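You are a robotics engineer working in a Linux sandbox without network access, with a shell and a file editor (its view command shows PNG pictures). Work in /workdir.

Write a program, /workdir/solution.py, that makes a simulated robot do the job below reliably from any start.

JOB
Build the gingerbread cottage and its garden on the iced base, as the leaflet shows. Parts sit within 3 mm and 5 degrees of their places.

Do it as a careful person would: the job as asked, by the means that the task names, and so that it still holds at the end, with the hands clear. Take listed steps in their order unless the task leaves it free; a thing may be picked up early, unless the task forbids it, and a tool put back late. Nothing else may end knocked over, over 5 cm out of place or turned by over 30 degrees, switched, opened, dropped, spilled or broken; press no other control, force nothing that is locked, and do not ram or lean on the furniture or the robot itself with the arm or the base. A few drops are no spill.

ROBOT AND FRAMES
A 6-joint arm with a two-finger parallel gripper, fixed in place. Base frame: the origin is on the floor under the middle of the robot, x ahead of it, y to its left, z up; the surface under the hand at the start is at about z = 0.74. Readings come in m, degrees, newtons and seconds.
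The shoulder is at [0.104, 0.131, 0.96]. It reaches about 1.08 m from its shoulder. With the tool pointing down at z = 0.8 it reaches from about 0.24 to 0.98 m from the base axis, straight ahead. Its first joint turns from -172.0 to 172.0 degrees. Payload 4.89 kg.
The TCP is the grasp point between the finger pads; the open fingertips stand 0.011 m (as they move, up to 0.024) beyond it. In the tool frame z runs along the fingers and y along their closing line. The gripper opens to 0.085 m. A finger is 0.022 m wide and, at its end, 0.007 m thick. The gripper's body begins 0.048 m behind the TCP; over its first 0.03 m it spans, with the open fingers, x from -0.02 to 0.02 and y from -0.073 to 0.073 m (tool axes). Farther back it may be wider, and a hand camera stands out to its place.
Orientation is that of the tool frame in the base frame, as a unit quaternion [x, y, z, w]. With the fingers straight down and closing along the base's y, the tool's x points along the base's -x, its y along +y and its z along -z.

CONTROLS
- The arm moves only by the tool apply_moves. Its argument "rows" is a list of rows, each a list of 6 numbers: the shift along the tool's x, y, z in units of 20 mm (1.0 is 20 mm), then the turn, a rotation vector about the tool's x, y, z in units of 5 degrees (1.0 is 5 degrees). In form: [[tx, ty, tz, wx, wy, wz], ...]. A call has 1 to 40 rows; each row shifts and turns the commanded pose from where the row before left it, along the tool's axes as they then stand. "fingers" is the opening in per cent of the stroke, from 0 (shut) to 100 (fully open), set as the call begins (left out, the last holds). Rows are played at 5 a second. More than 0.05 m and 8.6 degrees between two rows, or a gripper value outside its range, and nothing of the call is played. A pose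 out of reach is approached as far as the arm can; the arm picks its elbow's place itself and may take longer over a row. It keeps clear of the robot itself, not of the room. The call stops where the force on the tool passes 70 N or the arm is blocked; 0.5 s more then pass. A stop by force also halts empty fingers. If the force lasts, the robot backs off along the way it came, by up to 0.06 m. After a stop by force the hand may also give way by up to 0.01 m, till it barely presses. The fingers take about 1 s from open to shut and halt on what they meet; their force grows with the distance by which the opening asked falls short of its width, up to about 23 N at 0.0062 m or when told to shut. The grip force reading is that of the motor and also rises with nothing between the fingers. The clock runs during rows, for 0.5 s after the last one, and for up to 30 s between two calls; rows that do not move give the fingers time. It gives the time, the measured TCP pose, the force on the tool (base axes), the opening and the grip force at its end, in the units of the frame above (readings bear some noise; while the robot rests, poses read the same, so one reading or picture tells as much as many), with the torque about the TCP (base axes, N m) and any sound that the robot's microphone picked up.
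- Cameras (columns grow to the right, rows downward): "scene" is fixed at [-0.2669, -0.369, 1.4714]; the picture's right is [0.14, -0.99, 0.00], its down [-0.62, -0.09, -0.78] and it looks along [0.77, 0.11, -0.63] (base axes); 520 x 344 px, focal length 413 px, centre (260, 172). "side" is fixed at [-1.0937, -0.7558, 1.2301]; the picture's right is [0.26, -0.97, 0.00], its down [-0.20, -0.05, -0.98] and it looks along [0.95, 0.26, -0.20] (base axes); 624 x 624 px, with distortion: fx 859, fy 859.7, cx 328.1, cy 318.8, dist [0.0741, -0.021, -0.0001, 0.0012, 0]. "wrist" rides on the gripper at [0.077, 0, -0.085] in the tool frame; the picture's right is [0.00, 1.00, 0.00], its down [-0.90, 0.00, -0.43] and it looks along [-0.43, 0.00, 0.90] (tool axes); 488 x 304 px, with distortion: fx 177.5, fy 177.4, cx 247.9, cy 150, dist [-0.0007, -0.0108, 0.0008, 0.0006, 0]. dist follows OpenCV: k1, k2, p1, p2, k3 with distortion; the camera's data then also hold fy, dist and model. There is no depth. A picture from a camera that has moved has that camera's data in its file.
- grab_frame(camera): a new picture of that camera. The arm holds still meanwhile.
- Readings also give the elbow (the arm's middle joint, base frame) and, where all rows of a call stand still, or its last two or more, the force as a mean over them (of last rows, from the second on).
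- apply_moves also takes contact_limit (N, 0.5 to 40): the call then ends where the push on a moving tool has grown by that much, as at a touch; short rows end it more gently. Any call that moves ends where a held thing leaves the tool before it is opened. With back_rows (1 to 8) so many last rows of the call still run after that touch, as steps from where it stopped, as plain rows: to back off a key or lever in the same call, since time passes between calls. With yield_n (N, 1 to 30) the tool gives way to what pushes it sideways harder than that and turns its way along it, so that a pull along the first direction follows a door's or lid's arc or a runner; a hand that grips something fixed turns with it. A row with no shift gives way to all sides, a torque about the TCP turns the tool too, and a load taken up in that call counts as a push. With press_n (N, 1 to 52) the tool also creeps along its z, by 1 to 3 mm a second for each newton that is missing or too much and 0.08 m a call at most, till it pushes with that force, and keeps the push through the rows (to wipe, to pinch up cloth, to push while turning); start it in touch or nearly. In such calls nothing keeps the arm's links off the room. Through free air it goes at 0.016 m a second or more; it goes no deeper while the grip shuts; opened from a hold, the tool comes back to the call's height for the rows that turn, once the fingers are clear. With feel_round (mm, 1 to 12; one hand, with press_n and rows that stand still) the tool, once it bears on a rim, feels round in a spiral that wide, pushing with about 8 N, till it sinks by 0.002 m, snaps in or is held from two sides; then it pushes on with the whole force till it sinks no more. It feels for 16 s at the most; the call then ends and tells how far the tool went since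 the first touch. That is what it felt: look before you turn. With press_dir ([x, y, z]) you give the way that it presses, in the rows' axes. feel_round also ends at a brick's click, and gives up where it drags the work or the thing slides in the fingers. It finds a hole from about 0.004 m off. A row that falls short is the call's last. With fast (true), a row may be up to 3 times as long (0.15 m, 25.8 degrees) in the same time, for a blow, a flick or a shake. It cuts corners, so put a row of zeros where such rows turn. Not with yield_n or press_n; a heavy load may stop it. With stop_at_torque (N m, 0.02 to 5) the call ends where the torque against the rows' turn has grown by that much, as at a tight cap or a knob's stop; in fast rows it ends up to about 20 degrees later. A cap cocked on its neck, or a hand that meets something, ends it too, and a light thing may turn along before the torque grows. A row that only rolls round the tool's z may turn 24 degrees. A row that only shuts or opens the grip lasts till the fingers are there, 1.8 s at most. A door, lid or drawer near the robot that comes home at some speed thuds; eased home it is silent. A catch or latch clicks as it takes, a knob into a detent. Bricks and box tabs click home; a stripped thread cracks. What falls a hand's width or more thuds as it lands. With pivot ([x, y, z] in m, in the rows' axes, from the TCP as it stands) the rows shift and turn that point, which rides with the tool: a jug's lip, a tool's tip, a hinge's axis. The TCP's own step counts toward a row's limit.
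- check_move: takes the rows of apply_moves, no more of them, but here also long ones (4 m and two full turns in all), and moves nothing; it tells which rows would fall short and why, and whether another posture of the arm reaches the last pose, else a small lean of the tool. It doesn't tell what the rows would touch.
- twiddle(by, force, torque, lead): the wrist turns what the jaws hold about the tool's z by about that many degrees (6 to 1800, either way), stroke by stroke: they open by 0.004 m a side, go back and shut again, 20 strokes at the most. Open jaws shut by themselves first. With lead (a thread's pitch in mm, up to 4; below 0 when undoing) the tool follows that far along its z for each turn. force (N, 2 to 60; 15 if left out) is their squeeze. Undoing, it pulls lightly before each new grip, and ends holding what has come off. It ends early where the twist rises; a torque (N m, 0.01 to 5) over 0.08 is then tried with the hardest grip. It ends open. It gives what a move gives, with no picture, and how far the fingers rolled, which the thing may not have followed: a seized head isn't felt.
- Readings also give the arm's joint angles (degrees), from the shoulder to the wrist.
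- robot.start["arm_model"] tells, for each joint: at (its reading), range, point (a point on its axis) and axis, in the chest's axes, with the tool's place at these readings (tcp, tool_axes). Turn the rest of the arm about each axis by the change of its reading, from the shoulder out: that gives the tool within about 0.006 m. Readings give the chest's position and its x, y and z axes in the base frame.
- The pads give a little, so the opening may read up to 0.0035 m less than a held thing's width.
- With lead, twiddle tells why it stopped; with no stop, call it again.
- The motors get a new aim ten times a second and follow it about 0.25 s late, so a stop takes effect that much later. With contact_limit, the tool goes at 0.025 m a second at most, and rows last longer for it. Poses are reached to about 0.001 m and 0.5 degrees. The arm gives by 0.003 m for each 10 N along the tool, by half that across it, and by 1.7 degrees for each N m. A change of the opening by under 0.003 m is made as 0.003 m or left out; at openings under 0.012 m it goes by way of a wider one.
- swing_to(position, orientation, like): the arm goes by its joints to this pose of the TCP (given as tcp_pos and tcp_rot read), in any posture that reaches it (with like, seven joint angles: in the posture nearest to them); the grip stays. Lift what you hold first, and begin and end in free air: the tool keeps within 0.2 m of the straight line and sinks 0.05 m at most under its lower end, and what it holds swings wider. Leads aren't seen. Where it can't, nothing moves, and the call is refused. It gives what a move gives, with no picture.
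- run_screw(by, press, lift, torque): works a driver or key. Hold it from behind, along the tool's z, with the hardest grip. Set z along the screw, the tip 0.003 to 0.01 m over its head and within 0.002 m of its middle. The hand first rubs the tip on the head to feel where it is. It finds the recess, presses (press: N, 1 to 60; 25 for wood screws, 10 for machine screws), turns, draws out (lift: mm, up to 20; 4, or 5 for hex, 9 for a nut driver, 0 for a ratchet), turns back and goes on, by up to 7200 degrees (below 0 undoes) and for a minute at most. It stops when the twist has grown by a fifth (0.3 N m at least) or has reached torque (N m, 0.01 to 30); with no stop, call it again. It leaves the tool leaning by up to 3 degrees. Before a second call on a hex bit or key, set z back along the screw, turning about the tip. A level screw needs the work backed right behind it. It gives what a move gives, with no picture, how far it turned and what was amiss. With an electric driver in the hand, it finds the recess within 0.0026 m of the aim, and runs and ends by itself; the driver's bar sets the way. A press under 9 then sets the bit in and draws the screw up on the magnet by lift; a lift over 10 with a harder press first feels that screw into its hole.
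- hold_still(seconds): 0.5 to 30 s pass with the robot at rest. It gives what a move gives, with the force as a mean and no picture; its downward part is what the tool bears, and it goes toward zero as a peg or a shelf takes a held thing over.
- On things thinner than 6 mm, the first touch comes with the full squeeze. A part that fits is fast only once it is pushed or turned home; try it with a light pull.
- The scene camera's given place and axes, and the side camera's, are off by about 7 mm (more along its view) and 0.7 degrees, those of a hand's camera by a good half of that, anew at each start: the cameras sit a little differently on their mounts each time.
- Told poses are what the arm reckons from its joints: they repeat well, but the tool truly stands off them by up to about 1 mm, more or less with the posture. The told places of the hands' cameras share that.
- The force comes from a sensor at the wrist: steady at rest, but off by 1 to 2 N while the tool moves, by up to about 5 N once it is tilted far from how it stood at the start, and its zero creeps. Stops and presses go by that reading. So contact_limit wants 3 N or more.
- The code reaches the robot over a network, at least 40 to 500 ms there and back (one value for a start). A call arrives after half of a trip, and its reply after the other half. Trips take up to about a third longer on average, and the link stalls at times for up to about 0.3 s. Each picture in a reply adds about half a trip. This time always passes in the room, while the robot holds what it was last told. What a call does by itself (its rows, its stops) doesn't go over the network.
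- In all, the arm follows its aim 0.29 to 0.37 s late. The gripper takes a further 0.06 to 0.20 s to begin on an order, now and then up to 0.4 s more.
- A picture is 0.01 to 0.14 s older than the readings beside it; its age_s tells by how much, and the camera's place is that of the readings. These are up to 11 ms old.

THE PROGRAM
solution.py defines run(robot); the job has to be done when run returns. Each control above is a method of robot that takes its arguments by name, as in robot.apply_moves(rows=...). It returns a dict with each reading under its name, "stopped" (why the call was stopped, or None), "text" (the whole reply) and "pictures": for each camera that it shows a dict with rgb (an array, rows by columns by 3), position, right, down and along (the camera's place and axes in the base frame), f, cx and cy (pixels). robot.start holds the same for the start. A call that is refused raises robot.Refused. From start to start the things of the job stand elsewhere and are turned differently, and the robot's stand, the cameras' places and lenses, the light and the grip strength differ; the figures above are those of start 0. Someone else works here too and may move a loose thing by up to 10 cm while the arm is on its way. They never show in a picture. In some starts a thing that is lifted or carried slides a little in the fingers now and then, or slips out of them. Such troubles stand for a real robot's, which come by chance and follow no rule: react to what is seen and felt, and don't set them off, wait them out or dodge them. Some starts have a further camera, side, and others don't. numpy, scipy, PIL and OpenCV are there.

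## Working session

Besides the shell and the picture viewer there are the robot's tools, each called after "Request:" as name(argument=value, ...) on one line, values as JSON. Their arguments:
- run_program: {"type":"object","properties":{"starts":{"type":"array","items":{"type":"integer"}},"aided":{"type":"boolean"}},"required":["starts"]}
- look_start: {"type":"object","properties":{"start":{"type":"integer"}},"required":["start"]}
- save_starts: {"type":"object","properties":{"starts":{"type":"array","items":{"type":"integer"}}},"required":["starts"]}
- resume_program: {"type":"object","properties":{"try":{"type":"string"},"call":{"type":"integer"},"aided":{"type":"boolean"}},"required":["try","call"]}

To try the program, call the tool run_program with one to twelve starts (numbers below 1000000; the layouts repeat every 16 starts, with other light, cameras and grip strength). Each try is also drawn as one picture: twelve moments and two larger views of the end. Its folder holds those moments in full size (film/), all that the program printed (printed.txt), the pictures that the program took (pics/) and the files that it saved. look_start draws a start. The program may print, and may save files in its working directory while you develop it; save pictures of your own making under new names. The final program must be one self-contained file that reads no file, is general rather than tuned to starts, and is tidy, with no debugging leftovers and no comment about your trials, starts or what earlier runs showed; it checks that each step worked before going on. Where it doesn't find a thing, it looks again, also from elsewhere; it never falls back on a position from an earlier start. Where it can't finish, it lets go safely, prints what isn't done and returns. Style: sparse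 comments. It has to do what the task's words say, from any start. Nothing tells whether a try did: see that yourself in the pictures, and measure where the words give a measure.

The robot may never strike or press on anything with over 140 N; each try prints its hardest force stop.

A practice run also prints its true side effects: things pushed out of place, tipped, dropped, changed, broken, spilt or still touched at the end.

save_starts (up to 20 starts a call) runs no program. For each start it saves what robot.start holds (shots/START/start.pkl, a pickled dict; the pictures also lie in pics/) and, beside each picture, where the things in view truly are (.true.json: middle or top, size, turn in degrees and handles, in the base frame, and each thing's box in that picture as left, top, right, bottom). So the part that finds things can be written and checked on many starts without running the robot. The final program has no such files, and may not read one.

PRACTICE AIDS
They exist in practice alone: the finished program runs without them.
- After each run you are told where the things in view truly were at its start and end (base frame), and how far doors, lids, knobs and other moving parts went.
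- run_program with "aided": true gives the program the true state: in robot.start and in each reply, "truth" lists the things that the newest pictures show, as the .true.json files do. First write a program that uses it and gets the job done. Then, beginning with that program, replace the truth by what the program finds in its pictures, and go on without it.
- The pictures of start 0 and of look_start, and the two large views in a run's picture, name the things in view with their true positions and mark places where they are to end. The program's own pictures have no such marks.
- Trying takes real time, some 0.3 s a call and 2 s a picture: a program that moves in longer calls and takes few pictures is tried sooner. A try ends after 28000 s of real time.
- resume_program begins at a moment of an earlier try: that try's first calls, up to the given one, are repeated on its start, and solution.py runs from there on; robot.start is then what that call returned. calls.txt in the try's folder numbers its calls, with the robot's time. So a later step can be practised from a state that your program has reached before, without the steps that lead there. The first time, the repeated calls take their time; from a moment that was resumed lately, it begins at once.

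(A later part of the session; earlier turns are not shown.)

```bash
cd /workdir && cat src/20_vision.py
```

```text
# ---------------------------------------------------------------- the hand

CAMERA = frame((77, 0, -85), (0, -25.5, 0))


def fingertip(opening):
    """How far the fingertips stand beyond the TCP."""
    return np.sqrt(57.5 ** 2 - (opening / 2 - 5.7) ** 2) - 33.0


def finger_hulls(opening):
    """Corner points of the fingers' convex pieces, in the tool frame."""
    tip, inner = fingertip(opening), opening / 2
    pieces = [[(11, inner, tip), (11, inner + 8, tip), (11, inner, tip - 38), (11, inner + 16, tip - 30)],
              [(14, inner + 1, tip - 38), (14, inner + 16, tip - 28), (14, inner + 33, tip - 48),
               (14, inner + 1, tip - 50)],
              [(20, inner + 3, tip - 48), (20, inner + 32, tip - 48), (20, 72, -70), (20, 7, -75)]]
    hulls = [np.array([(sx * x, side * y, z) for x, y, z in piece for sx in (-1, 1)])
             for piece in pieces for side in (-1, 1)]
    return hulls + [np.array(list(itertools.product((-20, 20), (-30, 30), (-48, -75))))]


# ---------------------------------------------------------------- pictures

RANDOM = np.random.default_rng(0)
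DISC = cv2.getStructuringElement(cv2.MORPH_ELLIPSE, (5, 5))


class View:
    """A picture with its camera; mount corrects the camera's pose and tint its colours. tool is given for the hand's camera."""

    def __init__(self, picture, mount=np.eye(4), tool=None, opening=None, tint=1.0):
        axes = Rotation.from_matrix(np.column_stack([picture[k] for k in ('right', 'down', 'along')]))
        eye = np.array(picture['position']) * 1000 if tool is None else carry(tool, CAMERA[:3, 3])
        self.told = frame(eye, axes.as_rotvec(degrees=True))
        self.pose, self.tool = self.told @ mount, tool
        self.focal = np.array([picture['f'], picture.get('fy', picture['f'])])
        self.centre = np.array([picture['cx'], picture['cy']]) - 0.5
        self.dist = np.array(picture.get('dist', np.zeros(5)), float)
        self.take((picture['rgb'] * tint).astype(np.float32))
        self.free = np.zeros(self.rgb.shape[:2], np.uint8)
        self.free[3:-3, 3:-3] = 1
        if tool is not None:
            for hull in finger_hulls(opening):
                pixels = np.round(self.project(carry(tool, hull))).astype(np.int32)
                cv2.fillConvexPoly(self.free, cv2.convexHull(pixels), 0)
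            self.free = cv2.erode(self.free, np.ones((5, 5), np.uint8))

    def take(self, rgb):
        self.rgb, soft = rgb, cv2.GaussianBlur(rgb, (0, 0), 0.5)
        self.level = cv2.GaussianBlur(rgb.mean(2), (0, 0), 2.5) + 25
        self.slopes = [cv2.Scharr(soft, cv2.CV_32F, *way) / 32 for way in ((1, 0), (0, 1))]

    def unpiped(self):
        """This view without its thin white lines."""
        view = copy.copy(self)
        view.take(cv2.morphologyEx(self.rgb, cv2.MORPH_OPEN, DISC))
        return view

    @property
    def eye(self):
        return self.pose[:3, 3]

    def project(self, points, pose=None):
        local = carry(inv(self.pose if pose is None else pose), points)
        depth = np.maximum(local[..., 2], 1.0)
        x, y = local[..., 0] / depth, local[..., 1] / depth
        k1, k2, p1, p2, k3 = self.dist
        r2 = np.minimum(x * x + y * y, 3.6)
        radial = 1 + r2 * (k1 + r2 * (k2 + r2 * k3))
        bent = np.stack([x * radial + 2 * p1 * x * y + p2 * (r2 + 2 * x * x),
                         y * radial + p1 * (r2 + 2 * y * y) + 2 * p2 * x * y], -1)
        return np.clip(bent * self.focal + self.centre, -5000, 5000)

    def ray(self, pixel):
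        matrix = np.array([[self.focal[0], 0, self.centre[0]], [0, self.focal[1], self.centre[1]], [0, 0, 1]])
        x, y = cv2.undistortPoints(np.array([[pixel]], float), matrix, self.dist)[0, 0]
        return unit(self.pose[:3, :3] @ (x, y, 1))

    def at_height(self, pixel, height):
        ray = self.ray(pixel)
        return self.eye + ray * (height - self.eye[2]) / min(ray[2], -0.05)

    @staticmethod
    def sample(image, pixels, how=cv2.INTER_LINEAR):
        grid = pixels.reshape(-1, pixels.shape[-2], 2).astype(np.float32)
        return cv2.remap(image, grid, None, how).reshape(pixels.shape[:-1] + image.shape[2:])

    def shows(self, pixels):
        return self.sample(self.free, pixels, cv2.INTER_NEAREST) > 0

    def colours(self, points):
        """Colours at these points, and where they are in plain view."""
        pixels = self.project(points)
        return self.sample(self.rgb, pixels), self.shows(pixels)

    def contrast(self, pixels, normals, signed=False, how=cv2.INTER_LINEAR):
        """Colour change across an edge; signed, it counts only a rise of brightness."""
        change = sum(self.sample(self.slopes[k], pixels, how) * normals[..., k, None] for k in (0, 1))
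        return np.maximum(change[..., 1], 0) if signed else np.sqrt((change ** 2).mean(-1))

    def visible_edges(self, shape, pose, others):
        rims = shape.edges(carry(inv(pose), self.eye))
        points = carry(pose, rims[:, :3])
        if not len(points):
            return rims
        keep = self.shows(self.project(points))
        for other, where in others:
            back = inv(where)
            keep &= ~other.hides(carry(back, points), carry(back, self.eye))
        return rims[keep]

    def outline(self, points, tangents):
        """Pixels of edge points and the normals there, to the left of the tangents."""
        pixels = self.project(points)
        way = unit(self.project(points + 0.1 * tangents) - pixels)
        return pixels, way[..., ::-1] * (1, -1)

    def match(self, shape, pose, others, reach):
        """Model points, with the nearest clear edge in the picture for each."""
        rims = self.visible_edges(shape, pose, others)
        if not len(rims):
            return np.zeros((0, 3)), np.zeros((0, 2)), np.zeros((0, 2)), np.zeros(0)
        pixels, normals = self.outline(carry(pose, rims[:, :3]), rims[:, 3:] @ pose[:3, :3].T)
        offsets = span(reach + 0.25, 0.25)
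        profile = self.contrast(pixels[:, None] + offsets[:, None] * normals[:, None], normals[:, None],
                                getattr(shape, 'bright_left', False), cv2.INTER_CUBIC)
        left, middle, right = profile[:, :-2], profile[:, 1:-1], profile[:, 2:]
        peaks = middle * (middle > left) * (middle >= right)
        best = (peaks * np.exp(-(offsets[1:-1] / reach) ** 2)).argmax(1)
        left, middle, right, peak = (a[np.arange(len(best)), best] for a in (left, middle, right, peaks))
        offset = offsets[1 + best] + 0.125 * (right - left) / np.maximum(2 * middle - left - right, 1e-3) * (peak > 0)
        strength = peak / self.sample(self.level, pixels)
        return rims[:, :3], pixels + offset[:, None] * normals, normals, np.clip((strength - 0.015) / 0.06, 0, 1)


def search(views, shape, poses, others=()):
    """The one of these poses whose edges lie best on the pictures' edges."""
    poses = np.array(poses)
    middle = poses[len(poses) // 2]
    score = np.zeros(len(poses))
    for view in views:
        rims = view.visible_edges(shape, middle, others)
        rims = rims[::max(1, len(rims) // 200)]
        for first in range(0, len(poses) if len(rims) else 0, 2000):
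            turns = poses[first:first + 2000, :3, :3].transpose(0, 2, 1)
            points = rims[:, :3] @ turns + poses[first:first + 2000, None, :3, 3]
            pixels, normals = view.outline(points, rims[:, 3:] @ turns)
            strength = view.contrast(pixels, normals, getattr(shape, 'bright_left', False))
            strength = strength / (view.sample(view.level, pixels) + 1) * view.shows(pixels)
            score[first:first + 2000] += (strength / (strength + 0.06)).sum(1)
    return poses[score.argmax()]


def around(pose, **spans):
    """Poses near this one; x, y, z shift along its axes and rx, ry, rz turn about them."""
    steps = [span(*spans[key]) if key in spans else [0.0] for key in ('x', 'y', 'z', 'rx', 'ry', 'rz')]
    steps = np.array(list(itertools.product(*steps)))
    moves = np.tile(np.eye(4), (len(steps), 1, 1))
    moves[:, :3, 3] = steps[:, :3]
    moves[:, :3, :3] = Rotation.from_rotvec(steps[:, 3:], degrees=True).as_matrix()
    return pose @ moves


def jitter(count, shift, turn):
    moves = np.tile(np.eye(4), (count, 1, 1))
    moves[:, :3, 3] = RANDOM.normal(0, shift, (count, 3))
    moves[:, :3, :3] = Rotation.from_rotvec(RANDOM.normal(0, turn, (count, 3)), degrees=True).as_matrix()
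    return moves


def refine(views, shape, pose, doubt, others=(), reaches=(3, 2, 1.5, 1.5), pivot=None):
    """Fits the pose to the edges. Gives the pose and the share of edges that it explains."""
    doubt, pivot = np.array(doubt, float), pose if pivot is None else pivot
    free = doubt > 0
    values = np.zeros(free.sum())

    def moved(values):
        step = np.zeros(6)
        step[free] = values
        return pivot @ frame(step[:3], step[3:]) @ inv(pivot) @ pose

    for reach in reaches:
        matches = [view.match(shape, moved(values), others, reach) for view in views]
        weight = np.concatenate([m[3] for m in matches])
        if weight.sum() < 8:
            return pose, 0.0

        def misses(values):
            now = moved(values)
            return np.concatenate([((view.project(carry(now, points)) - found) * normals).sum(1)
                                   for view, (points, found, normals, _) in zip(views, matches)])

        for _ in range(4):
            miss = misses(values)
            slope = np.column_stack([(misses(values + step) - miss) / 0.01 for step in 0.01 * np.eye(len(values))])
            trust = weight / (1 + (miss / (0.25 * reach)) ** 2) ** 2
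            normal = slope.T @ (slope * trust[:, None]) + np.diag(doubt[free] ** -2)
            values = values - np.linalg.solve(normal, slope.T @ (trust * miss) + values * doubt[free] ** -2)
    return moved(values), float(np.mean((weight > 0.2) & (abs(misses(values)) < 0.8)))


def spot_base(view, height, centre, reach, grain):
    """Matches the base's pattern in the picture as seen from above. Gives a score and the board's pose."""
    grid = np.stack(np.meshgrid(span(reach, grain), span(reach, grain)), -1) + centre
    colours, seen = view.colours(np.dstack([grid, np.full(grid.shape[:2], height + ICING)]))
    if seen.sum() < 100:
        return -1.0, None
    white = np.log(colours.min(2) + 20)
    white[~seen] = np.median(white[seen])
    pattern = np.full((341, 341), -0.5, np.float32)
    cv2.rectangle(pattern, (170 - 105, 170 - 75), (170 + 105, 170 + 75), 0.0, 40)
    cv2.rectangle(pattern, (170 - 105, 170 - 75), (170 + 105, 170 + 75), 0.0, -1)
    cv2.fillPoly(pattern, [np.round(cut + 170).astype(np.int32) for cut in CUTS], -1.2)
    pattern = cv2.GaussianBlur(pattern, (0, 0), grain / 2)
    used = np.zeros_like(pattern)
    used[170 - 110:170 + 111, 170 - 140:170 + 141] = 1
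    steps = span(180, grain)
    local = np.stack(np.meshgrid(steps, steps), -1)
    best = (-1.0, None)
    for yaw in range(0, 360, 3):
        pixels = local @ yawed((0, 0, 0), yaw)[:2, :2] + 170
        scores = cv2.matchTemplate(white, View.sample(pattern, pixels), cv2.TM_CCOEFF_NORMED,
                                   mask=View.sample(used, pixels, cv2.INTER_NEAREST))
        scores[~(abs(scores) <= 1)] = -1
        row, column = np.unravel_index(scores.argmax(), scores.shape)
        if scores[row, column] > best[0]:
            place = grid[row + len(steps) // 2, column + len(steps) // 2]
            best = (float(scores[row, column]), yawed((*place, height), yaw))
    return best


def is_red(rgb):
    red, green, blue = np.moveaxis(rgb + 4, -1, 0)
    return (red > 1.9 * green) & (blue > 0.72 * green) & (red > 60)


def is_orange(rgb):
    red, green, blue = np.moveaxis(rgb + 4, -1, 0)
    return (blue < 0.3 * red) & (green > 0.36 * red) & (green < 0.8 * red) & (red > 0.55 * np.percentile(red, 70))


def is_brown(rgb):
    red, green, blue = np.moveaxis(rgb + 4, -1, 0)
    return (green > 0.36 * red) & (green < 0.7 * red) & (blue < 0.8 * green) & (blue < 0.5 * red)


def is_green(rgb):
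    red, green, blue = np.moveaxis(rgb + 4, -1, 0)
    return (green > 1.25 * red) & (green > 1.4 * blue)


def patch(view, test, known):
    """A picture that is 1 where the colour shows, -1 where it doesn't, and 0 on the fingers and known parts."""
    covered = 1 - view.free
    for shape, pose in known:
        rims = shape.edges(carry(inv(pose), view.eye))
        if len(rims):
            pixels = np.round(view.project(carry(pose, rims[:, :3]))).astype(np.int32)
            cv2.fillConvexPoly(covered, cv2.convexHull(pixels), 1)
    covered = cv2.dilate(covered, DISC)
    mask = cv2.morphologyEx(cv2.medianBlur(test(view.rgb).astype(np.uint8), 3), cv2.MORPH_CLOSE, DISC) * (1 - covered)
    cv2.drawContours(mask, cv2.findContours(mask, cv2.RETR_EXTERNAL, cv2.CHAIN_APPROX_NONE)[0], -1, 1, -1)
    return (2 * mask.astype(np.float32) - 1) * (1 - covered)


def climb(rate, poses, sizes, counts):
    """A narrowing random search from the best of these poses. Gives those that are left, the best first."""
    scores = rate(poses)
    for size, count in zip(np.geomspace(*sizes, 20), np.geomspace(*counts, 20).astype(int)):
        poses = poses[np.argsort(-scores)[:count], None]
        trials = np.concatenate([poses, poses @ jitter(60, 0.5 * size, size)], 1)
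        rates = rate(trials)
        poses, scores = trials[np.arange(count), rates.argmax(1)], rates.max(1)
    return poses[np.argsort(-scores)]


def best_covers(views, patches, shape, point):
    """Poses near the point in which a biscuit covers the most of its colour and has the same outline."""
    face = shape.face(np.sqrt(np.prod((shape.high - shape.low)[::2])) / 10) - shape.middle
    rims = shape.rims[shape.rims[:, 1] == shape.half]
    rims = rims[::len(rims) // 50] - (*shape.middle, 0, 0, 0)
    soft = [cv2.GaussianBlur(mask, (0, 0), 2) for mask in patches]
    apart = [sum(cv2.distanceTransform(np.uint8(mask == side), cv2.DIST_L2, 5) for side in (-1, 1)) for mask in patches]

    def cover(poses):
        points = face @ poses[..., :3, :3].swapaxes(-1, -2) + poses[..., None, :3, 3]
        return sum((abs((unit(view.eye - poses[..., :3, 3]) * poses[..., :3, 1]).sum(-1)) + 0.2)
                   * view.sample(mask, view.project(points)).mean(-1) for view, mask in zip(views, soft))

    def outline(poses):
        score = 4 * cover(poses)
        for view, distances in zip(views, apart):
            sight = (view.eye - poses[..., None, :3, 3]) @ poses[..., :3, :3] - rims[:, :3]
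            points = np.broadcast_to(rims[:, :3], sight.shape).copy()
            points[..., 1] *= np.sign(sight[..., 1] * (sight[..., 2] * rims[:, 3] - sight[..., 0] * rims[:, 5]))
            pixels = view.project(points @ poses[..., :3, :3].swapaxes(-1, -2) + poses[..., None, :3, 3])
            score = score - np.minimum(view.sample(distances, pixels), 5).mean(-1)
        return score

    rests = np.array([yawed(point, yaw) @ frame(turn=(lean, 0, 0)) for yaw in range(0, 360, 10) for lean in (0, 45, 90)])
    poses = climb(cover, np.vstack([rests @ jitter(len(rests), 10, 10) for _ in range(30)]), (10, 3), (80, 20))
    poses = np.vstack([poses, poses @ frame(turn=(0, 180, 0))])
    return climb(outline, poses, (5, 0.5), (40, 4))[:3] @ frame(-shape.middle)


def striped(views, poses, lanes=(-4.5, 0, 4.5)):
    """The share of the candy stick's length that shows its red stripes on white in each pose."""
    along = (np.arange(64) - 31.5) * STRIPE_PITCH / 8
    wave = np.exp(2j * np.pi * np.arange(8) / 8) / 8
    middle, axis = poses[..., None, :3, 3], poses[..., None, :3, 1]
    score = 0
    for view, lane in itertools.product(views, lanes):
        colours, seen = view.colours(middle + along[:, None] * axis + lane * unit(np.cross(axis, middle - view.eye)))
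        red, blue = (np.log((colours[..., k] + 20) / (colours[..., 1] + 20)).reshape(*poses.shape[:-2], 8, 8) for k in (0, 2))
        white = (blue > -0.22) & (red > 0) & seen.reshape(red.shape)
        beats = red @ wave * white.all(-1) * (red.min(-1) < 0.12)
        in_step = (beats * np.exp(-1j * np.angle(beats.sum(-1, keepdims=True)))).real
        score = score + np.tanh(in_step / 0.02).mean(-1)
    return score / len(views) / len(lanes)


def stripiest(views, points):
    """The pose near these points that looks most like the candy stick, and how much so."""
    poses = np.tile(np.eye(4), (len(points), 1, 1))
    poses[:, :3, 3] = points
    poses[:, :3, :3] = Rotation.from_euler('xz', RANDOM.normal(0, (15, 360), (len(points), 2)), degrees=True).as_matrix()
    rough = climb(lambda poses: striped(views, poses, [0]), poses, (8, 1), (100, 2))[0]
    best = climb(lambda poses: striped(views, poses), around(rough, x=(4, 2), y=(30, 2), z=(6, 2)), (2, 0.3), (20, 1))
    return levelled(best[0]), striped(views, best)[0]


def whitest(views, poses):
    """The one of these poses of the lollipop whose stick is most white beside its surroundings."""
    along = np.arange(-62, -18, 2.0)[:, None]
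    score = np.zeros(len(poses))
    for view in views:
        middle = poses[:, None, :3, 3] + along * poses[:, None, :3, 2]
        aside = 5.5 * unit(np.cross(poses[:, None, :3, 2], middle - view.eye))
        (on, seen), (left, _), (right, _) = (view.colours(middle + k * aside) for k in (0, -1, 1))
        lead = np.log((on.min(2) + 20) / (np.maximum(left.min(2), right.min(2)) + 20))
        score += (np.clip(lead, -0.1, 0.2) * seen).sum(1)
    return poses[score.argmax()]


def blobs(view, test, height, radius):
    """Pixels of round patches of a colour that may be this large, at this height or somewhat above it."""
    mask = cv2.morphologyEx(test(view.rgb).astype(np.uint8), cv2.MORPH_CLOSE, np.ones((3, 3), np.uint8))
    found = []
    for contour in cv2.findContours(mask, cv2.RETR_EXTERNAL, cv2.CHAIN_APPROX_NONE)[0]:
        pixel, sides, _ = cv2.minAreaRect(contour)
        across = 2 * radius * view.focal[0] / carry(inv(view.pose), view.at_height(pixel, height))[2]
        if 0.45 * across < min(sides) + 1 < 2.2 * across and max(sides) < 3 * across:
            found.append(pixel)
    return found


def middles(mask):
    """Pixels in the middle of the larger pieces of a patch."""
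    _, _, stats, centres = cv2.connectedComponentsWithStats(cv2.erode(np.uint8(mask > 0), np.ones((2, 2), np.uint8)))
    return list(centres[1:][stats[1:, cv2.CC_STAT_AREA] > 50])


def crossings(views, marks, tolerance):
    """Points where lines of sight nearly meet, through a marked pixel in each view."""
    found = []
    for pixels in itertools.product(*marks):
        across = [np.eye(3) - np.outer(ray, ray) for ray in (view.ray(pixel) for view, pixel in zip(views, pixels))]
        point = np.linalg.lstsq(sum(across), sum(matrix @ view.eye for matrix, view in zip(across, views)), rcond=None)[0]
        if all(np.linalg.norm(matrix @ (point - view.eye)) < tolerance for matrix, view in zip(across, views)):
            found.append(point)
    return found


def calibrate(views, boards, start):
    """The camera's mount and the board's pose that explain all views; boards holds each view's own fit."""
    matches = [view.match(BASE_TOP, board, (), 2) for view, board in zip(views, boards)]

    def unpack(values):
        return frame(values[:3], values[3:6]), start @ yawed(values[6:9], values[9])

    def misses(values):
        mount, board = unpack(values)
        return np.concatenate([((view.project(carry(board, points), view.told @ mount) - found) * normals).sum(1)
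                               * weight for view, (points, found, normals, weight) in zip(views, matches)])

    rough = least_squares(misses, np.zeros(10), loss='soft_l1', f_scale=0.5)
    fine = least_squares(misses, rough.x, loss='cauchy', f_scale=0.3)
    return (*unpack(fine.x), float(np.median(abs(fine.fun))))
```

```bash
cd /workdir && cat src/30_arm.py
```

```text
# ---------------------------------------------------------------- the arm

STILL = [0.0] * 6
TRAVEL_STEP = 30.0
FINE_STEP = 3.0


def hand_balls(opening):
    """Rows of centre and radius that cover the hand and its camera, in the tool frame."""
    tip, inner = fingertip(opening), opening / 2
    balls = []
    for side in (-1, 1):
        balls += [(x, side * (inner + y), tip - 0.5, 0.5) for x in (-10.5, -3.5, 3.5, 10.5) for y in (0.5, 6.5)]
        balls += [(x, side * (inner + 4 + 0.2 * back), tip - back, 4)
                  for x in (-7, 0, 7) for back in (4, 10, 16, 22, 28, 34)]
        joint, knuckle = np.array([inner + 22, tip - 48]), np.array([51 + 0.12 * opening, -63 - 0.27 * opening])
        links = [joint + (knuckle - joint) * k for k in np.linspace(-0.15, 1, 6)] + [(inner + 10, tip - 40)]
        balls += [(x, side * y, z, 9) for x in (-8, 8) for y, z in links]
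        balls += [(x, side * (inner / 2 + 10), z, 11) for x in (-9, 9) for z in (-40, -55, -70)]
    balls += [(0, 0, z, 42) for z in range(-92, -250, -25)]
    return np.array(balls + [(86, 0, -102, 28), (55, 0, -128, 22)], float)


def at_ease(joints):
    """Whether the arm is far enough from the robot's body and from its full stretch to move any way."""
    return joints[0] > -98 and joints[3] > 32


class Arm:
    def __init__(self, robot):
        self.robot = robot
        model = robot.start['arm_model']
        chest = np.array(robot.start['chest position']) * 1000
        self.zero, self.limits = np.array(model['at']), np.array(model['range'])
        self.points, self.axes = np.array(model['point']) * 1000 + chest, np.array(model['axis'])
        x_axis, _, z_axis = model['tool_axes']
        self.rest = from_axes(np.array(model['tcp']) * 1000 + chest, x_axis, z_axis)
        self.note(robot.start)
        self.aim = self.tool
        self.holding, self.guard = False, {}

    def note(self, reply):
        self.tool = frame(np.array(reply['tcp_pos']) * 1000,
                          Rotation.from_quat(reply['tcp_rot']).as_rotvec(degrees=True))
        self.joints = np.array(reply['joint angles'], float)
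        self.opening = reply['gripper_width'] * 1000
        self.force = np.array(reply.get('mean force') or reply['wrist_force'], float)
        self.squeeze = reply['gripper_force']
        self.stopped = reply['stopped'] or ('out of reach' if 'out of reach' in reply['text'] else None)

    def chain(self, joints):
        """The tool's pose, and a point and the axis of each joint."""
        pose, points, axes = np.eye(4), [], []
        for turn, point, axis in zip(joints - self.zero, self.points, self.axes):
            points.append(carry(pose, point))
            axes.append(pose[:3, :3] @ axis)
            pose = pose @ frame(point, axis * turn) @ frame(-point)
        return pose @ self.rest, np.array(points), np.array(axes)

    def solve(self, goal, joints):
        for _ in range(12):
            pose, points, axes = self.chain(joints)
            miss = np.r_[goal[:3, 3] - pose[:3, 3], 4 * turn_of(goal @ inv(pose))]
            if np.linalg.norm(miss) < 1:
                within = (joints >= self.limits[:, 0] + 3) & (joints <= self.limits[:, 1] - 3)
                return joints if within[self.axes.any(1)].all() and joints[0] > -106 and joints[3] > 10 else None
            slope = np.vstack([np.radians(np.cross(axes, pose[:3, 3] - points)).T, 4 * axes.T])
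            joints = joints + np.clip(np.linalg.solve(slope.T @ slope + 0.02 * np.eye(7), slope.T @ miss), -25, 25)
        return None

    def link_balls(self, joints):
        tool, points, _ = self.chain(joints)
        links = [(points[3], points[4], 8, 84), (1.3 * points[4] - 0.3 * points[5], points[5], 5, 66),
                 (points[5], carry(tool, (0, 0, -242)), 3, 66)]
        return np.vstack([np.column_stack([np.linspace(a, b, count), np.full(count, radius)]) for a, b, count, radius in links])

    def route(self, start, joints, goal):
        """A straight way to the goal that the joints allow: a function of progress, and stations on it."""
        quaternion = Rotation.from_matrix(goal[:3, :3] @ start[:3, :3].T).as_quat()
        short = (2 * np.degrees(np.arctan2(quaternion[2], quaternion[3])) + 180) % 360 - 180
        lean = turn_of(yawed((0, 0, 0), -short) @ goal @ inv(start))
        shift = goal[:3, 3] - start[:3, 3]
        for yaw in (short, short - np.copysign(360, short)):
            def way(done, yaw=yaw):
                pose = yawed((0, 0, 0), yaw * done) @ frame(turn=lean * done) @ start
                pose[:3, 3] = start[:3, 3] + shift * done
                return pose

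            turn = abs(yaw) + np.linalg.norm(lean)
            stations, now = [], joints
            for done in np.linspace(0, 1, 2 + int(max(turn / 12, np.linalg.norm(shift) / 15)))[1:]:
                now = self.solve(way(done), now)
                if now is None:
                    break
                stations.append((way(done), now))
            else:
                return way, turn, stations
        return None

    def play(self, poses, **options):
        """Rows count from the commanded pose, which no reading tells, so aim keeps track of it."""
        for first in range(0, len(poses), 40):
            batch = poses[first:first + 40]
            steps = [inv(last) @ pose for last, pose in zip([self.aim] + batch, batch)]
            rows = [[float(v) for v in np.r_[step[:3, 3] / 20, turn_of(step) / 5]] for step in steps]
            self.note(self.robot.apply_moves(rows=rows, **options))
            self.aim = self.tool if self.stopped else batch[-1]
            if self.holding and ('left the tool' in (self.stopped or '') or self.squeeze < 0.4):
                raise Slipped('it slipped out of the fingers')
            if self.stopped:
                return False
        return True

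    def move(self, *goals, step=TRAVEL_STEP):
        """Goes through the goals in free air."""
        poses, pose, joints = [], self.aim, self.joints
        for goal in goals:
            found = self.route(pose, joints, goal)
            if found is None:
                raise Trouble('a pose is out of reach')
            way, turn, stations = found
            count = 1 + int(max(turn / 7.5, gap(pose, goal)[0] / step))
            poses += [way(done) for done in np.linspace(0, 1, count + 1)[1:]]
            pose, joints = goal, stations[-1][1]
        if not self.play(poses + [pose], **self.guard):
            raise Trouble('the arm was stopped: ' + self.stopped)
        miss = inv(self.aim) @ self.tool
        self.aim = self.aim @ frame(0.3 * miss[:3, 3], 0.3 * turn_of(miss))

    def land(self, goal):
        """Comes down exactly on the goal. The joints stick in small moves, so each try starts from above."""
        for _ in range(4):
            self.move(raised(goal, 14), goal, step=8)
            if np.linalg.norm((self.tool - goal)[:2, 3]) + gap(self.tool, goal)[1] < 0.55:
                break

    def feel(self, goal, limit=4.0, step=FINE_STEP):
        """Creeps straight to the goal, or till it touches something. Gives the way left."""
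        shift = self.aim[:3, 3] - goal[:3, 3]
        count = 1 + int(np.linalg.norm(shift) / step)
        if self.play([frame(shift * left) @ goal for left in np.linspace(1, 0, count + 1)[1:]], contact_limit=limit):
            return 0.0
        left = (self.tool - goal)[:3, 3] @ unit(shift)
        self.aim = frame(unit(shift) * left) @ goal
        return left

    def fingers(self, opening, rows=2):
        self.note(self.robot.apply_moves(rows=[STILL] * rows, fingers=float(np.clip(opening / 0.87, 0, 100))))

    def picture(self, camera):
        return self.robot.grab_frame(camera=camera)['pictures'][camera]
```

```bash
cd /workdir && cat src/40_bench.py
```

```text
# ---------------------------------------------------------------- the robot at the board

DOWN = frame(turn=(0, 180, 0))
HALF_TURN = yawed((0, 0, 0), 180)
RACKS = [frame((-300, y, 0)) for y in (-100, -30, 40, 110)]
GROUND = [(box(1000, 1000, -60, -BOARD_THICKNESS), frame()), (box(420, 150, -BOARD_THICKNESS, 0), frame())]
LEAFLET = Prism([(215, -10), (350, 270), (500, 270), (500, -10)], 600), yawed((0, 0, 0), 90)
FITTINGS = [(box(128, 98, 0, ICING - 2), frame()), (box(13, 13, 0, 20), frame((-210, -100, 0))),
            *[(box(70, 12, 0, 12), rack) for rack in RACKS],
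            *[(box(44, 12, 0, 12), frame((x, 105, 0))) for x in (225, 325)],
            *[(box(14, 6, 0, 18), frame((355, y, 0))) for y in (-78, -2)]]
FRONT_WAY = (-160, -120), (110, -120)
BACK_WAY = (-160, 125), (110, 125)
SPARE_ICING = np.array([85, 0, ICING])
CARRY_HEIGHT = 22
CARRY_STEP = 14
GENTLE_BITES = 5 * (0,) + 4 * (0.3,) + 4 * (0.6,) + (1, 1.5)


def hand_down(point, heading):
    """The tool pointing down, with its camera looking toward the heading."""
    return yawed(point, heading) @ DOWN


def tilt(tool):
    return angle(tool[:3, 2], -UP)


def viewpoint(target, heading, elevation, distance, dip):
    """With dip, the target shows by so much above the picture's middle, away from the fingers."""
    return yawed(target, heading) @ frame(turn=(0, 90 + elevation, 0)) @ frame((0, 0, -distance), (0, dip, 0)) @ inv(CAMERA)


def placed(pose, balls):
    return np.column_stack([carry(pose, balls[:, :3]), balls[:, 3]])


def distances(points, things):
    return np.min([shape.distance(carry(inv(pose), points)) for shape, pose in things], axis=0)


def clearance(balls, things):
    return (distances(balls[:, :3], things) - balls[:, 3]).min()


def rim_points(shape):
    return np.vstack([shape.edges(1e4 * np.array(eye))[::2, :3] for eye in ((0, 1, 0), (1, 0.5, -1))])


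class Grip:
    """The tool's pose in a part's frame, the part's width there, and how open and from how far back the hand comes.

    The fingers shut by each of the bites in turn past the width, till their force is firm.
    """
    slack, bites, firm, drop = 15, (3,), 0, 0

    def __init__(self, pose, width, opening, back):
        self.pose, self.width, self.opening = pose, width, opening
        self.lead = -back * UP

    def enter(self, arm, tool):
        return arm.feel(tool, 5, 5) < 2

    def way_out(self, tool):
        return self.lead * 1.2


class Clasp(Grip):
    """Takes a biscuit by its faces."""
    bites, firm = (3, 3.5, 3.5), 9

    def __init__(self, pose, back):
        super().__init__(pose, 7, 24, back)


class Pinch(Grip):
    """Takes a lying biscuit by the edges of an ear, with the hand leaning toward the ear's end.

    The ear's frame has x toward that end and z out of the biscuit's face. The biscuit springs back
    when it is let go, so that is done just clear of the ground.
    """
    bites, firm, drop = (2, 2, 2.5, 3), 10.5, 4

    def __init__(self, ear, lean, width, opening, slack):
        sine, cosine = np.sin(np.radians(lean)), np.cos(np.radians(lean))
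        corner = ear @ frame((min(22 * cosine, 6.2 * cosine / max(sine, 0.1)), 0, 0.5), (0, lean, 0))
        super().__init__(corner @ hand_down((-11, 0, fingertip(opening)), 0), width, opening, 0)
        self.along, _, self.out = (inv(self.pose) @ ear)[:3, :3].T
        self.lead, self.slack = 30 * self.out, slack
        self.rise = 1.3 + (fingertip(width) - fingertip(opening)) * cosine

    def enter(self, arm, tool):
        for aside in (0, 1.2, -1.2):
            goal = tool @ frame((0, aside, 0))
            if aside:
                arm.move(goal @ frame(self.lead), goal @ frame(0.5 * self.lead), step=8)
            if arm.feel(goal @ frame(-5.5 * self.out), 3) < 5.5:
                arm.move(arm.aim @ frame(self.rise * self.out))
                return True
        return False

    def way_out(self, tool):
        return 40 * max(self.along, self.out, key=lambda way: tool[2, :3] @ way)


class Bench:
    """Knows the board's pose and the parts; load is the part in the hand and held its pose in the tool frame."""

    def __init__(self, robot):
        self.arm = Arm(robot)
        self.first_pictures = robot.start['pictures']
        self.mount, self.tint = np.eye(4), 1.0
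        self.board = self.load = self.held = self.grip = None
        self.parts, self.tried = [], []

    def on_board(self, things):
        return [(shape, self.board @ pose) for shape, pose in things]

    def known(self, *but):
        return [(part.shape, part.pose) for part in self.parts
                if part.pose is not None and part is not self.load and part not in but]

    def things(self, *but):
        return self.on_board([*GROUND, LEAFLET, *FITTINGS]) + self.known(*but)

    def screens(self, *but):
        """All that may hide an edge in a picture."""
        load = [(self.load.shape, self.arm.tool @ self.held)] if self.load and self.load not in but else []
        return self.on_board(FITTINGS) + self.known(*but) + load

    def spread(self, opening):
        """Sets the empty fingers, higher up if they have no room for that."""
        arm = self.arm
        if abs(arm.opening - opening) > 2:
            if opening > arm.opening and clearance(placed(arm.aim, hand_balls(opening)), self.things()) < 4:
                arm.move(raised(arm.aim, 50))
            arm.fingers(opening)

    def look(self):
        return View(self.arm.picture('wrist'), self.mount, self.arm.tool, self.arm.opening, self.tint)

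    def look_at(self, point, heading, elevation=64.5, distance=200, dip=0):
        """A picture of the point from the nearest viewpoint that is free; the heading is in the board frame."""
        target = carry(inv(self.board), point)
        changes = itertools.product((0, 25, -25, 50, -50, 90, -90), (0, 10, -10, 20), (0, 40, -40, 80))
        for turn, lower, farther in sorted(changes, key=lambda k: abs(k[0]) / 2 + abs(k[1]) + abs(k[2]) / 4):
            plan = self.plan(self.board @ viewpoint(target, heading + turn, elevation - lower, distance + farther, dip), 8)
            if plan:
                self.arm.move(*plan)
                return self.look()
        raise Trouble('no viewpoint is free')

    def overviews(self, first):
        """Pairs of wide pictures: of this place first, then of the whole board from two sides."""
        self.spread(80)
        first = carry(inv(self.board), first) * (1, 1, 0)
        targets = sorted([(-330, 0, 0), (-160, 0, 0), (0, -110, 0), (0, 120, 0), (150, 0, 0), (340, 0, 0)],
                         key=lambda target: np.linalg.norm(target - first))
        for target, heading in [(first, 90), (first, 0), *itertools.product(targets, [90]), *itertools.product(targets, [150])]:
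            beside = carry(self.board @ yawed(target, heading), [(0, 60, 0), (0, -60, 0)])
            with contextlib.suppress(Trouble):
                yield [self.look_at(point, heading, 68, 290, 10) for point in beside]

    def find_base(self):
        arm = self.arm
        height = TABLE + BOARD_THICKNESS
        views = [View(picture, tool=arm.tool if name == 'wrist' else None, opening=arm.opening)
                 for name, picture in self.first_pictures.items()]
        guesses = sorted((spot_base(view, height, arm.tool[:2, 3], 750, 6) for view in views), key=lambda g: -g[0])
        spots = [pose[:2, 3] for score, pose in guesses if score > 0.4]
        spots += [600 * np.array([np.cos(a), np.sin(a)]) for a in np.radians([-30, 0, -60, 30])]
        for spot in spots:
            goal = hand_down((*(spot - 40 * unit(spot)), height + 280), np.degrees(np.arctan2(spot[1], spot[0])))
            if arm.route(arm.tool, arm.joints, goal) is None:
                continue
            arm.move(goal)
            view = self.look()
            score, board = spot_base(view, height, spot, 330, 3)
            if score > 0.45:
                board, share = refine([view], BASE_TOP, board, (10, 10, 20, 0, 0, 5), reaches=(4, 3, 2, 1.5))
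                if share > 0.6:
                    return board
        raise Trouble('the iced base was not found')

    def survey(self):
        """Finds the base, calibrates the hand's camera on it and takes the grey of the board."""
        self.board = self.find_base()
        views, boards = [], []
        for heading, elevation in ((90, 85), (90, 52), (0, 75), (-30, 58), (180, 60), (170, 82)):
            view = self.look_at(carry(self.board, ICING * UP), heading, elevation, 185)
            board = search([view], BASE_TOP, around(self.board, x=(10, 1), y=(10, 1), z=(8, 4)))
            board, share = refine([view], BASE_TOP, board, (5, 5, 8, 2, 2, 2), reaches=(4, 3, 2, 1.5))
            if share > 0.5:
                views.append(view)
                boards.append(board)
        if len(views) < 4:
            raise Trouble('the iced base was not seen well enough')
        self.mount, self.board, miss = calibrate(views, boards, self.board)
        if miss > 0.5:
            raise Trouble('the views of the base do not agree')
        bare = carry(self.board, [(x, y, 0) for x in span(160, 20) for y in (-130, 130)])
        grey = np.median(np.vstack([colours[seen] for colours, seen in (view.colours(bare) for view in views)]), 0)
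        self.tint = np.array([1, 1, 0.92]) * grey[1] / grey

    def board_in(self, view):
        """The board's pose as this picture shows it, which cancels the arm's own error here."""
        board, share = refine([view], BASE_TOP, self.board, (1, 1, 0.5, 0, 0, 0.2), self.screens())
        return board if share > 0.5 else self.board

    def tool_balls(self):
        balls = hand_balls(self.arm.opening)
        if self.load:
            rims = carry(self.held, self.load.rims)
            balls = np.vstack([balls, np.column_stack([rims, np.zeros(len(rims))])])
        return balls

    def room(self, stations, balls, things):
        return clearance(np.vstack([np.vstack([placed(pose, balls), self.arm.link_balls(joints)])
                                    for pose, joints in stations]), things)

    def legs(self, corners):
        """The stations on each leg of a way through these poses, or None where the joints don't allow it."""
        pose, joints, legs = self.arm.tool, self.arm.joints, []
        for corner in corners:
            found = self.arm.route(pose, joints, corner)
            if found is None:
                return None
            legs.append(found[2])
            pose, joints = found[2][-1]
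        return legs

    def plan(self, goal, margin=2.0, via=None, then=None):
        """The lowest free way to the goal: up, across and down. The arm has to have room for a last move to then."""
        arm, things, balls = self.arm, self.things(), self.tool_balls()
        if clearance(placed(goal, balls), things) < margin:
            return None
        low, high = sorted((arm.aim[2, 3], goal[2, 3]))
        for height in (low, high, *np.arange(high + 20, self.board[2, 3] + 330, 20)):
            for marks in ([] if via is None else [[arm.aim, via, goal]]) + [[arm.aim, goal]]:
                corners = [raised(pose, max(height - pose[2, 3], 0)) for pose in marks] + [goal]
                legs = self.legs(corners + [goal if then is None else then])
                if (legs and all(at_ease(leg[-1][1]) for leg in legs[-2:])
                        and clearance(arm.link_balls(legs[-1][-1][1]), things) > 2
                        and self.room(sum(legs[1:-2], []), balls, things) > 12
                        and self.room(legs[-2], balls, things) >= margin):
                    return [c for c, last in zip(corners, [arm.aim] + corners) if max(gap(c, last)) > 0.01] or [goal]
        return None

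    def travel(self, goals, **options):
        """Goes to the first of these poses that has a free way, and gives its index."""
        for index, goal in enumerate(goals):
            plan = self.plan(goal, **options)
            if plan:
                self.arm.move(*plan, step=CARRY_STEP if self.load else TRAVEL_STEP)
                return index
        raise Trouble('no way is free')

    def haul(self, spot, sides=(FRONT_WAY, BACK_WAY)):
        """Carries the load low to a spot beside its place, round the cottage if need be; not if it is nearer as it is."""
        arm, pose = self.arm, inv(self.board) @ self.arm.aim @ self.held
        here, place = pose[:2, 3], self.load.place[:2, 3]
        if np.linalg.norm(here - place) < np.linalg.norm(spot - place) + 30:
            return
        things, balls = self.things(), self.tool_balls()
        rise = max(ICING + CARRY_HEIGHT - carry(pose, self.load.rims)[:, 2].min(), 0)
        hand = frame((*-here, rise)) @ pose @ inv(self.held)
        for side, yaw in itertools.product(sides, (0, 45, -45, 90, -90, 135, -135, 180)):
            ways = [np.array([here, *corners, spot]) for count in range(3) for corners in itertools.permutations(side, count)]
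            for way in sorted(ways, key=lambda way: np.linalg.norm(np.diff(way, axis=0), axis=1).sum()):
                corners = [self.board @ yawed((*point, 0), yaw * (k > 0)) @ hand for k, point in enumerate(way)]
                if min(clearance(placed(corner, balls), things) for corner in corners[1:]) > 10:
                    legs = self.legs(corners)
                    if legs and at_ease(legs[-1][-1][1]) and self.room(sum(legs[1:], []), balls, things) > 10:
                        return arm.move(*corners, step=CARRY_STEP)

    def reach(self, part, grips):
        """Brings the open hand to the first grip that has room, and gives it. Those that were tried before come last."""
        arm, things = self.arm, self.things(part)
        for grip in sorted(grips, key=lambda grip: sum(max(gap(part.pose @ grip.pose, old)) < 6 for old in self.tried)):
            tool, balls = part.pose @ grip.pose, hand_balls(grip.opening)
            if min(clearance(placed(tool @ frame(k * grip.lead), balls), things) for k in (0, 0.5)) > 1:
                self.spread(grip.opening)
                plan = self.plan(tool @ frame(grip.lead), then=tool)
                if plan:
                    self.tried.append(tool)
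                    arm.move(*plan)
                    return grip
        return None

    def grasp(self, part, grip):
        arm, tool = self.arm, part.pose @ grip.pose
        arm.move(tool @ frame(0.85 * grip.lead))
        if not grip.enter(arm, tool):
            raise Trouble('the fingers met something')
        run_up, bites, firm = (3.5, GENTLE_BITES, 1.7) if part.fragile else (7, grip.bites, grip.firm)
        for bite in bites:
            if firm:
                arm.fingers(min(grip.width + run_up, grip.opening))
            arm.fingers(grip.width - bite, rows=5)
            if arm.squeeze > firm:
                break
        if arm.squeeze < 0.8 or abs(arm.opening - grip.width) > 2.9:
            raise Trouble('the fingers did not close on it')
        self.load, self.held, self.grip, arm.holding = part, inv(arm.tool) @ part.pose, grip, True

    def unload(self):
        self.load.pose = self.arm.tool @ self.held
        self.load, self.held, self.arm.holding, self.arm.guard = None, None, False, {}

    def release(self):
        """Opens the fingers and draws them back."""
        arm, grip = self.arm, self.grip
        self.unload()
        arm.fingers(min(grip.width + grip.slack, 85))
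        arm.move(arm.aim @ frame(grip.way_out(arm.aim)), step=8)

    def free_spots(self):
        """Roomy spots on the board, the best first, and last one on the base."""
        spots = np.array([(x, y, 0.0) for x in range(-390, 391, 15) for y in range(-120, 121, 15)])
        points = carry(self.board, spots)
        room = np.min([distances(points + 8 * UP, self.things()[len(GROUND):]), 440 - abs(spots[:, 0]),
                       175 - abs(spots[:, 1]), np.full(len(spots), 75)], axis=0)
        chosen = []
        for spot in spots[np.argsort(0.08 * np.linalg.norm(points - self.arm.tool[:3, 3], axis=1) - room)[:400]]:
            if all(np.linalg.norm(spot - other) > 40 for other in chosen):
                chosen.append(spot)
        return chosen[:10] + [SPARE_ICING]

    def bring_to_rest(self, attitudes):
        """Takes the load over a free spot, in the first of these attitudes that suits the hand. Gives its pose down there."""
        things, balls, spots = self.things(), self.tool_balls(), self.free_spots()
        for attitude in attitudes:
            points = carry(attitude, self.load.rims)
            centred = frame(-np.r_[(points.min(0) + points.max(0))[:2] / 2, points[:, 2].min()]) @ attitude
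            for spot in spots if tilt(attitude @ inv(self.held)) < 68 else []:
                poses = [yawed(spot, yaw) @ centred for yaw in range(0, 360, 15)]
                for pose in sorted(poses, key=lambda pose: 2 * pose[1, 2] - (pose @ inv(self.held))[1, 2]):
                    goal = self.board @ pose @ inv(self.held)
                    if clearance(placed(raised(goal, 10), balls), things) > 8:
                        plan = self.plan(raised(goal, 25), then=goal)
                        if plan:
                            self.arm.move(*plan, step=CARRY_STEP)
                            return self.board @ pose
        raise Trouble('no spot is free to put it down')

    def set_down(self, pose):
        goal = pose @ inv(self.held)
        self.arm.move(raised(goal, 15), step=8)
        for _ in range(3):
            if self.arm.feel(raised(goal, -4), 3) < 8:
                break
        if self.grip.drop:
            self.arm.move(raised(self.arm.aim, self.grip.drop))
        self.release()

    def lose_load(self):
        part = self.load
        self.unload()
        part.forget()

    def back_off(self):
        """Gets the hand clear after a step that failed."""
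        arm = self.arm
        if not self.load and self.grip and arm.opening < self.grip.width + 1:
            arm.fingers(min(self.grip.width + self.grip.slack, 85))
        shifts = [25 * UP] if self.load else [-30 * arm.aim[:3, 2], 50 * UP]
        if not at_ease(arm.joints):
            shifts.append(40 * unit((self.board - arm.aim)[:3, 3] * (1, 1, 0)))
        for shift in shifts:
            goal = frame(shift) @ arm.aim
            if goal[2, 3] < self.board[2, 3] + 260 and arm.route(arm.tool, arm.joints, goal):
                arm.feel(goal, 10, 5)
```

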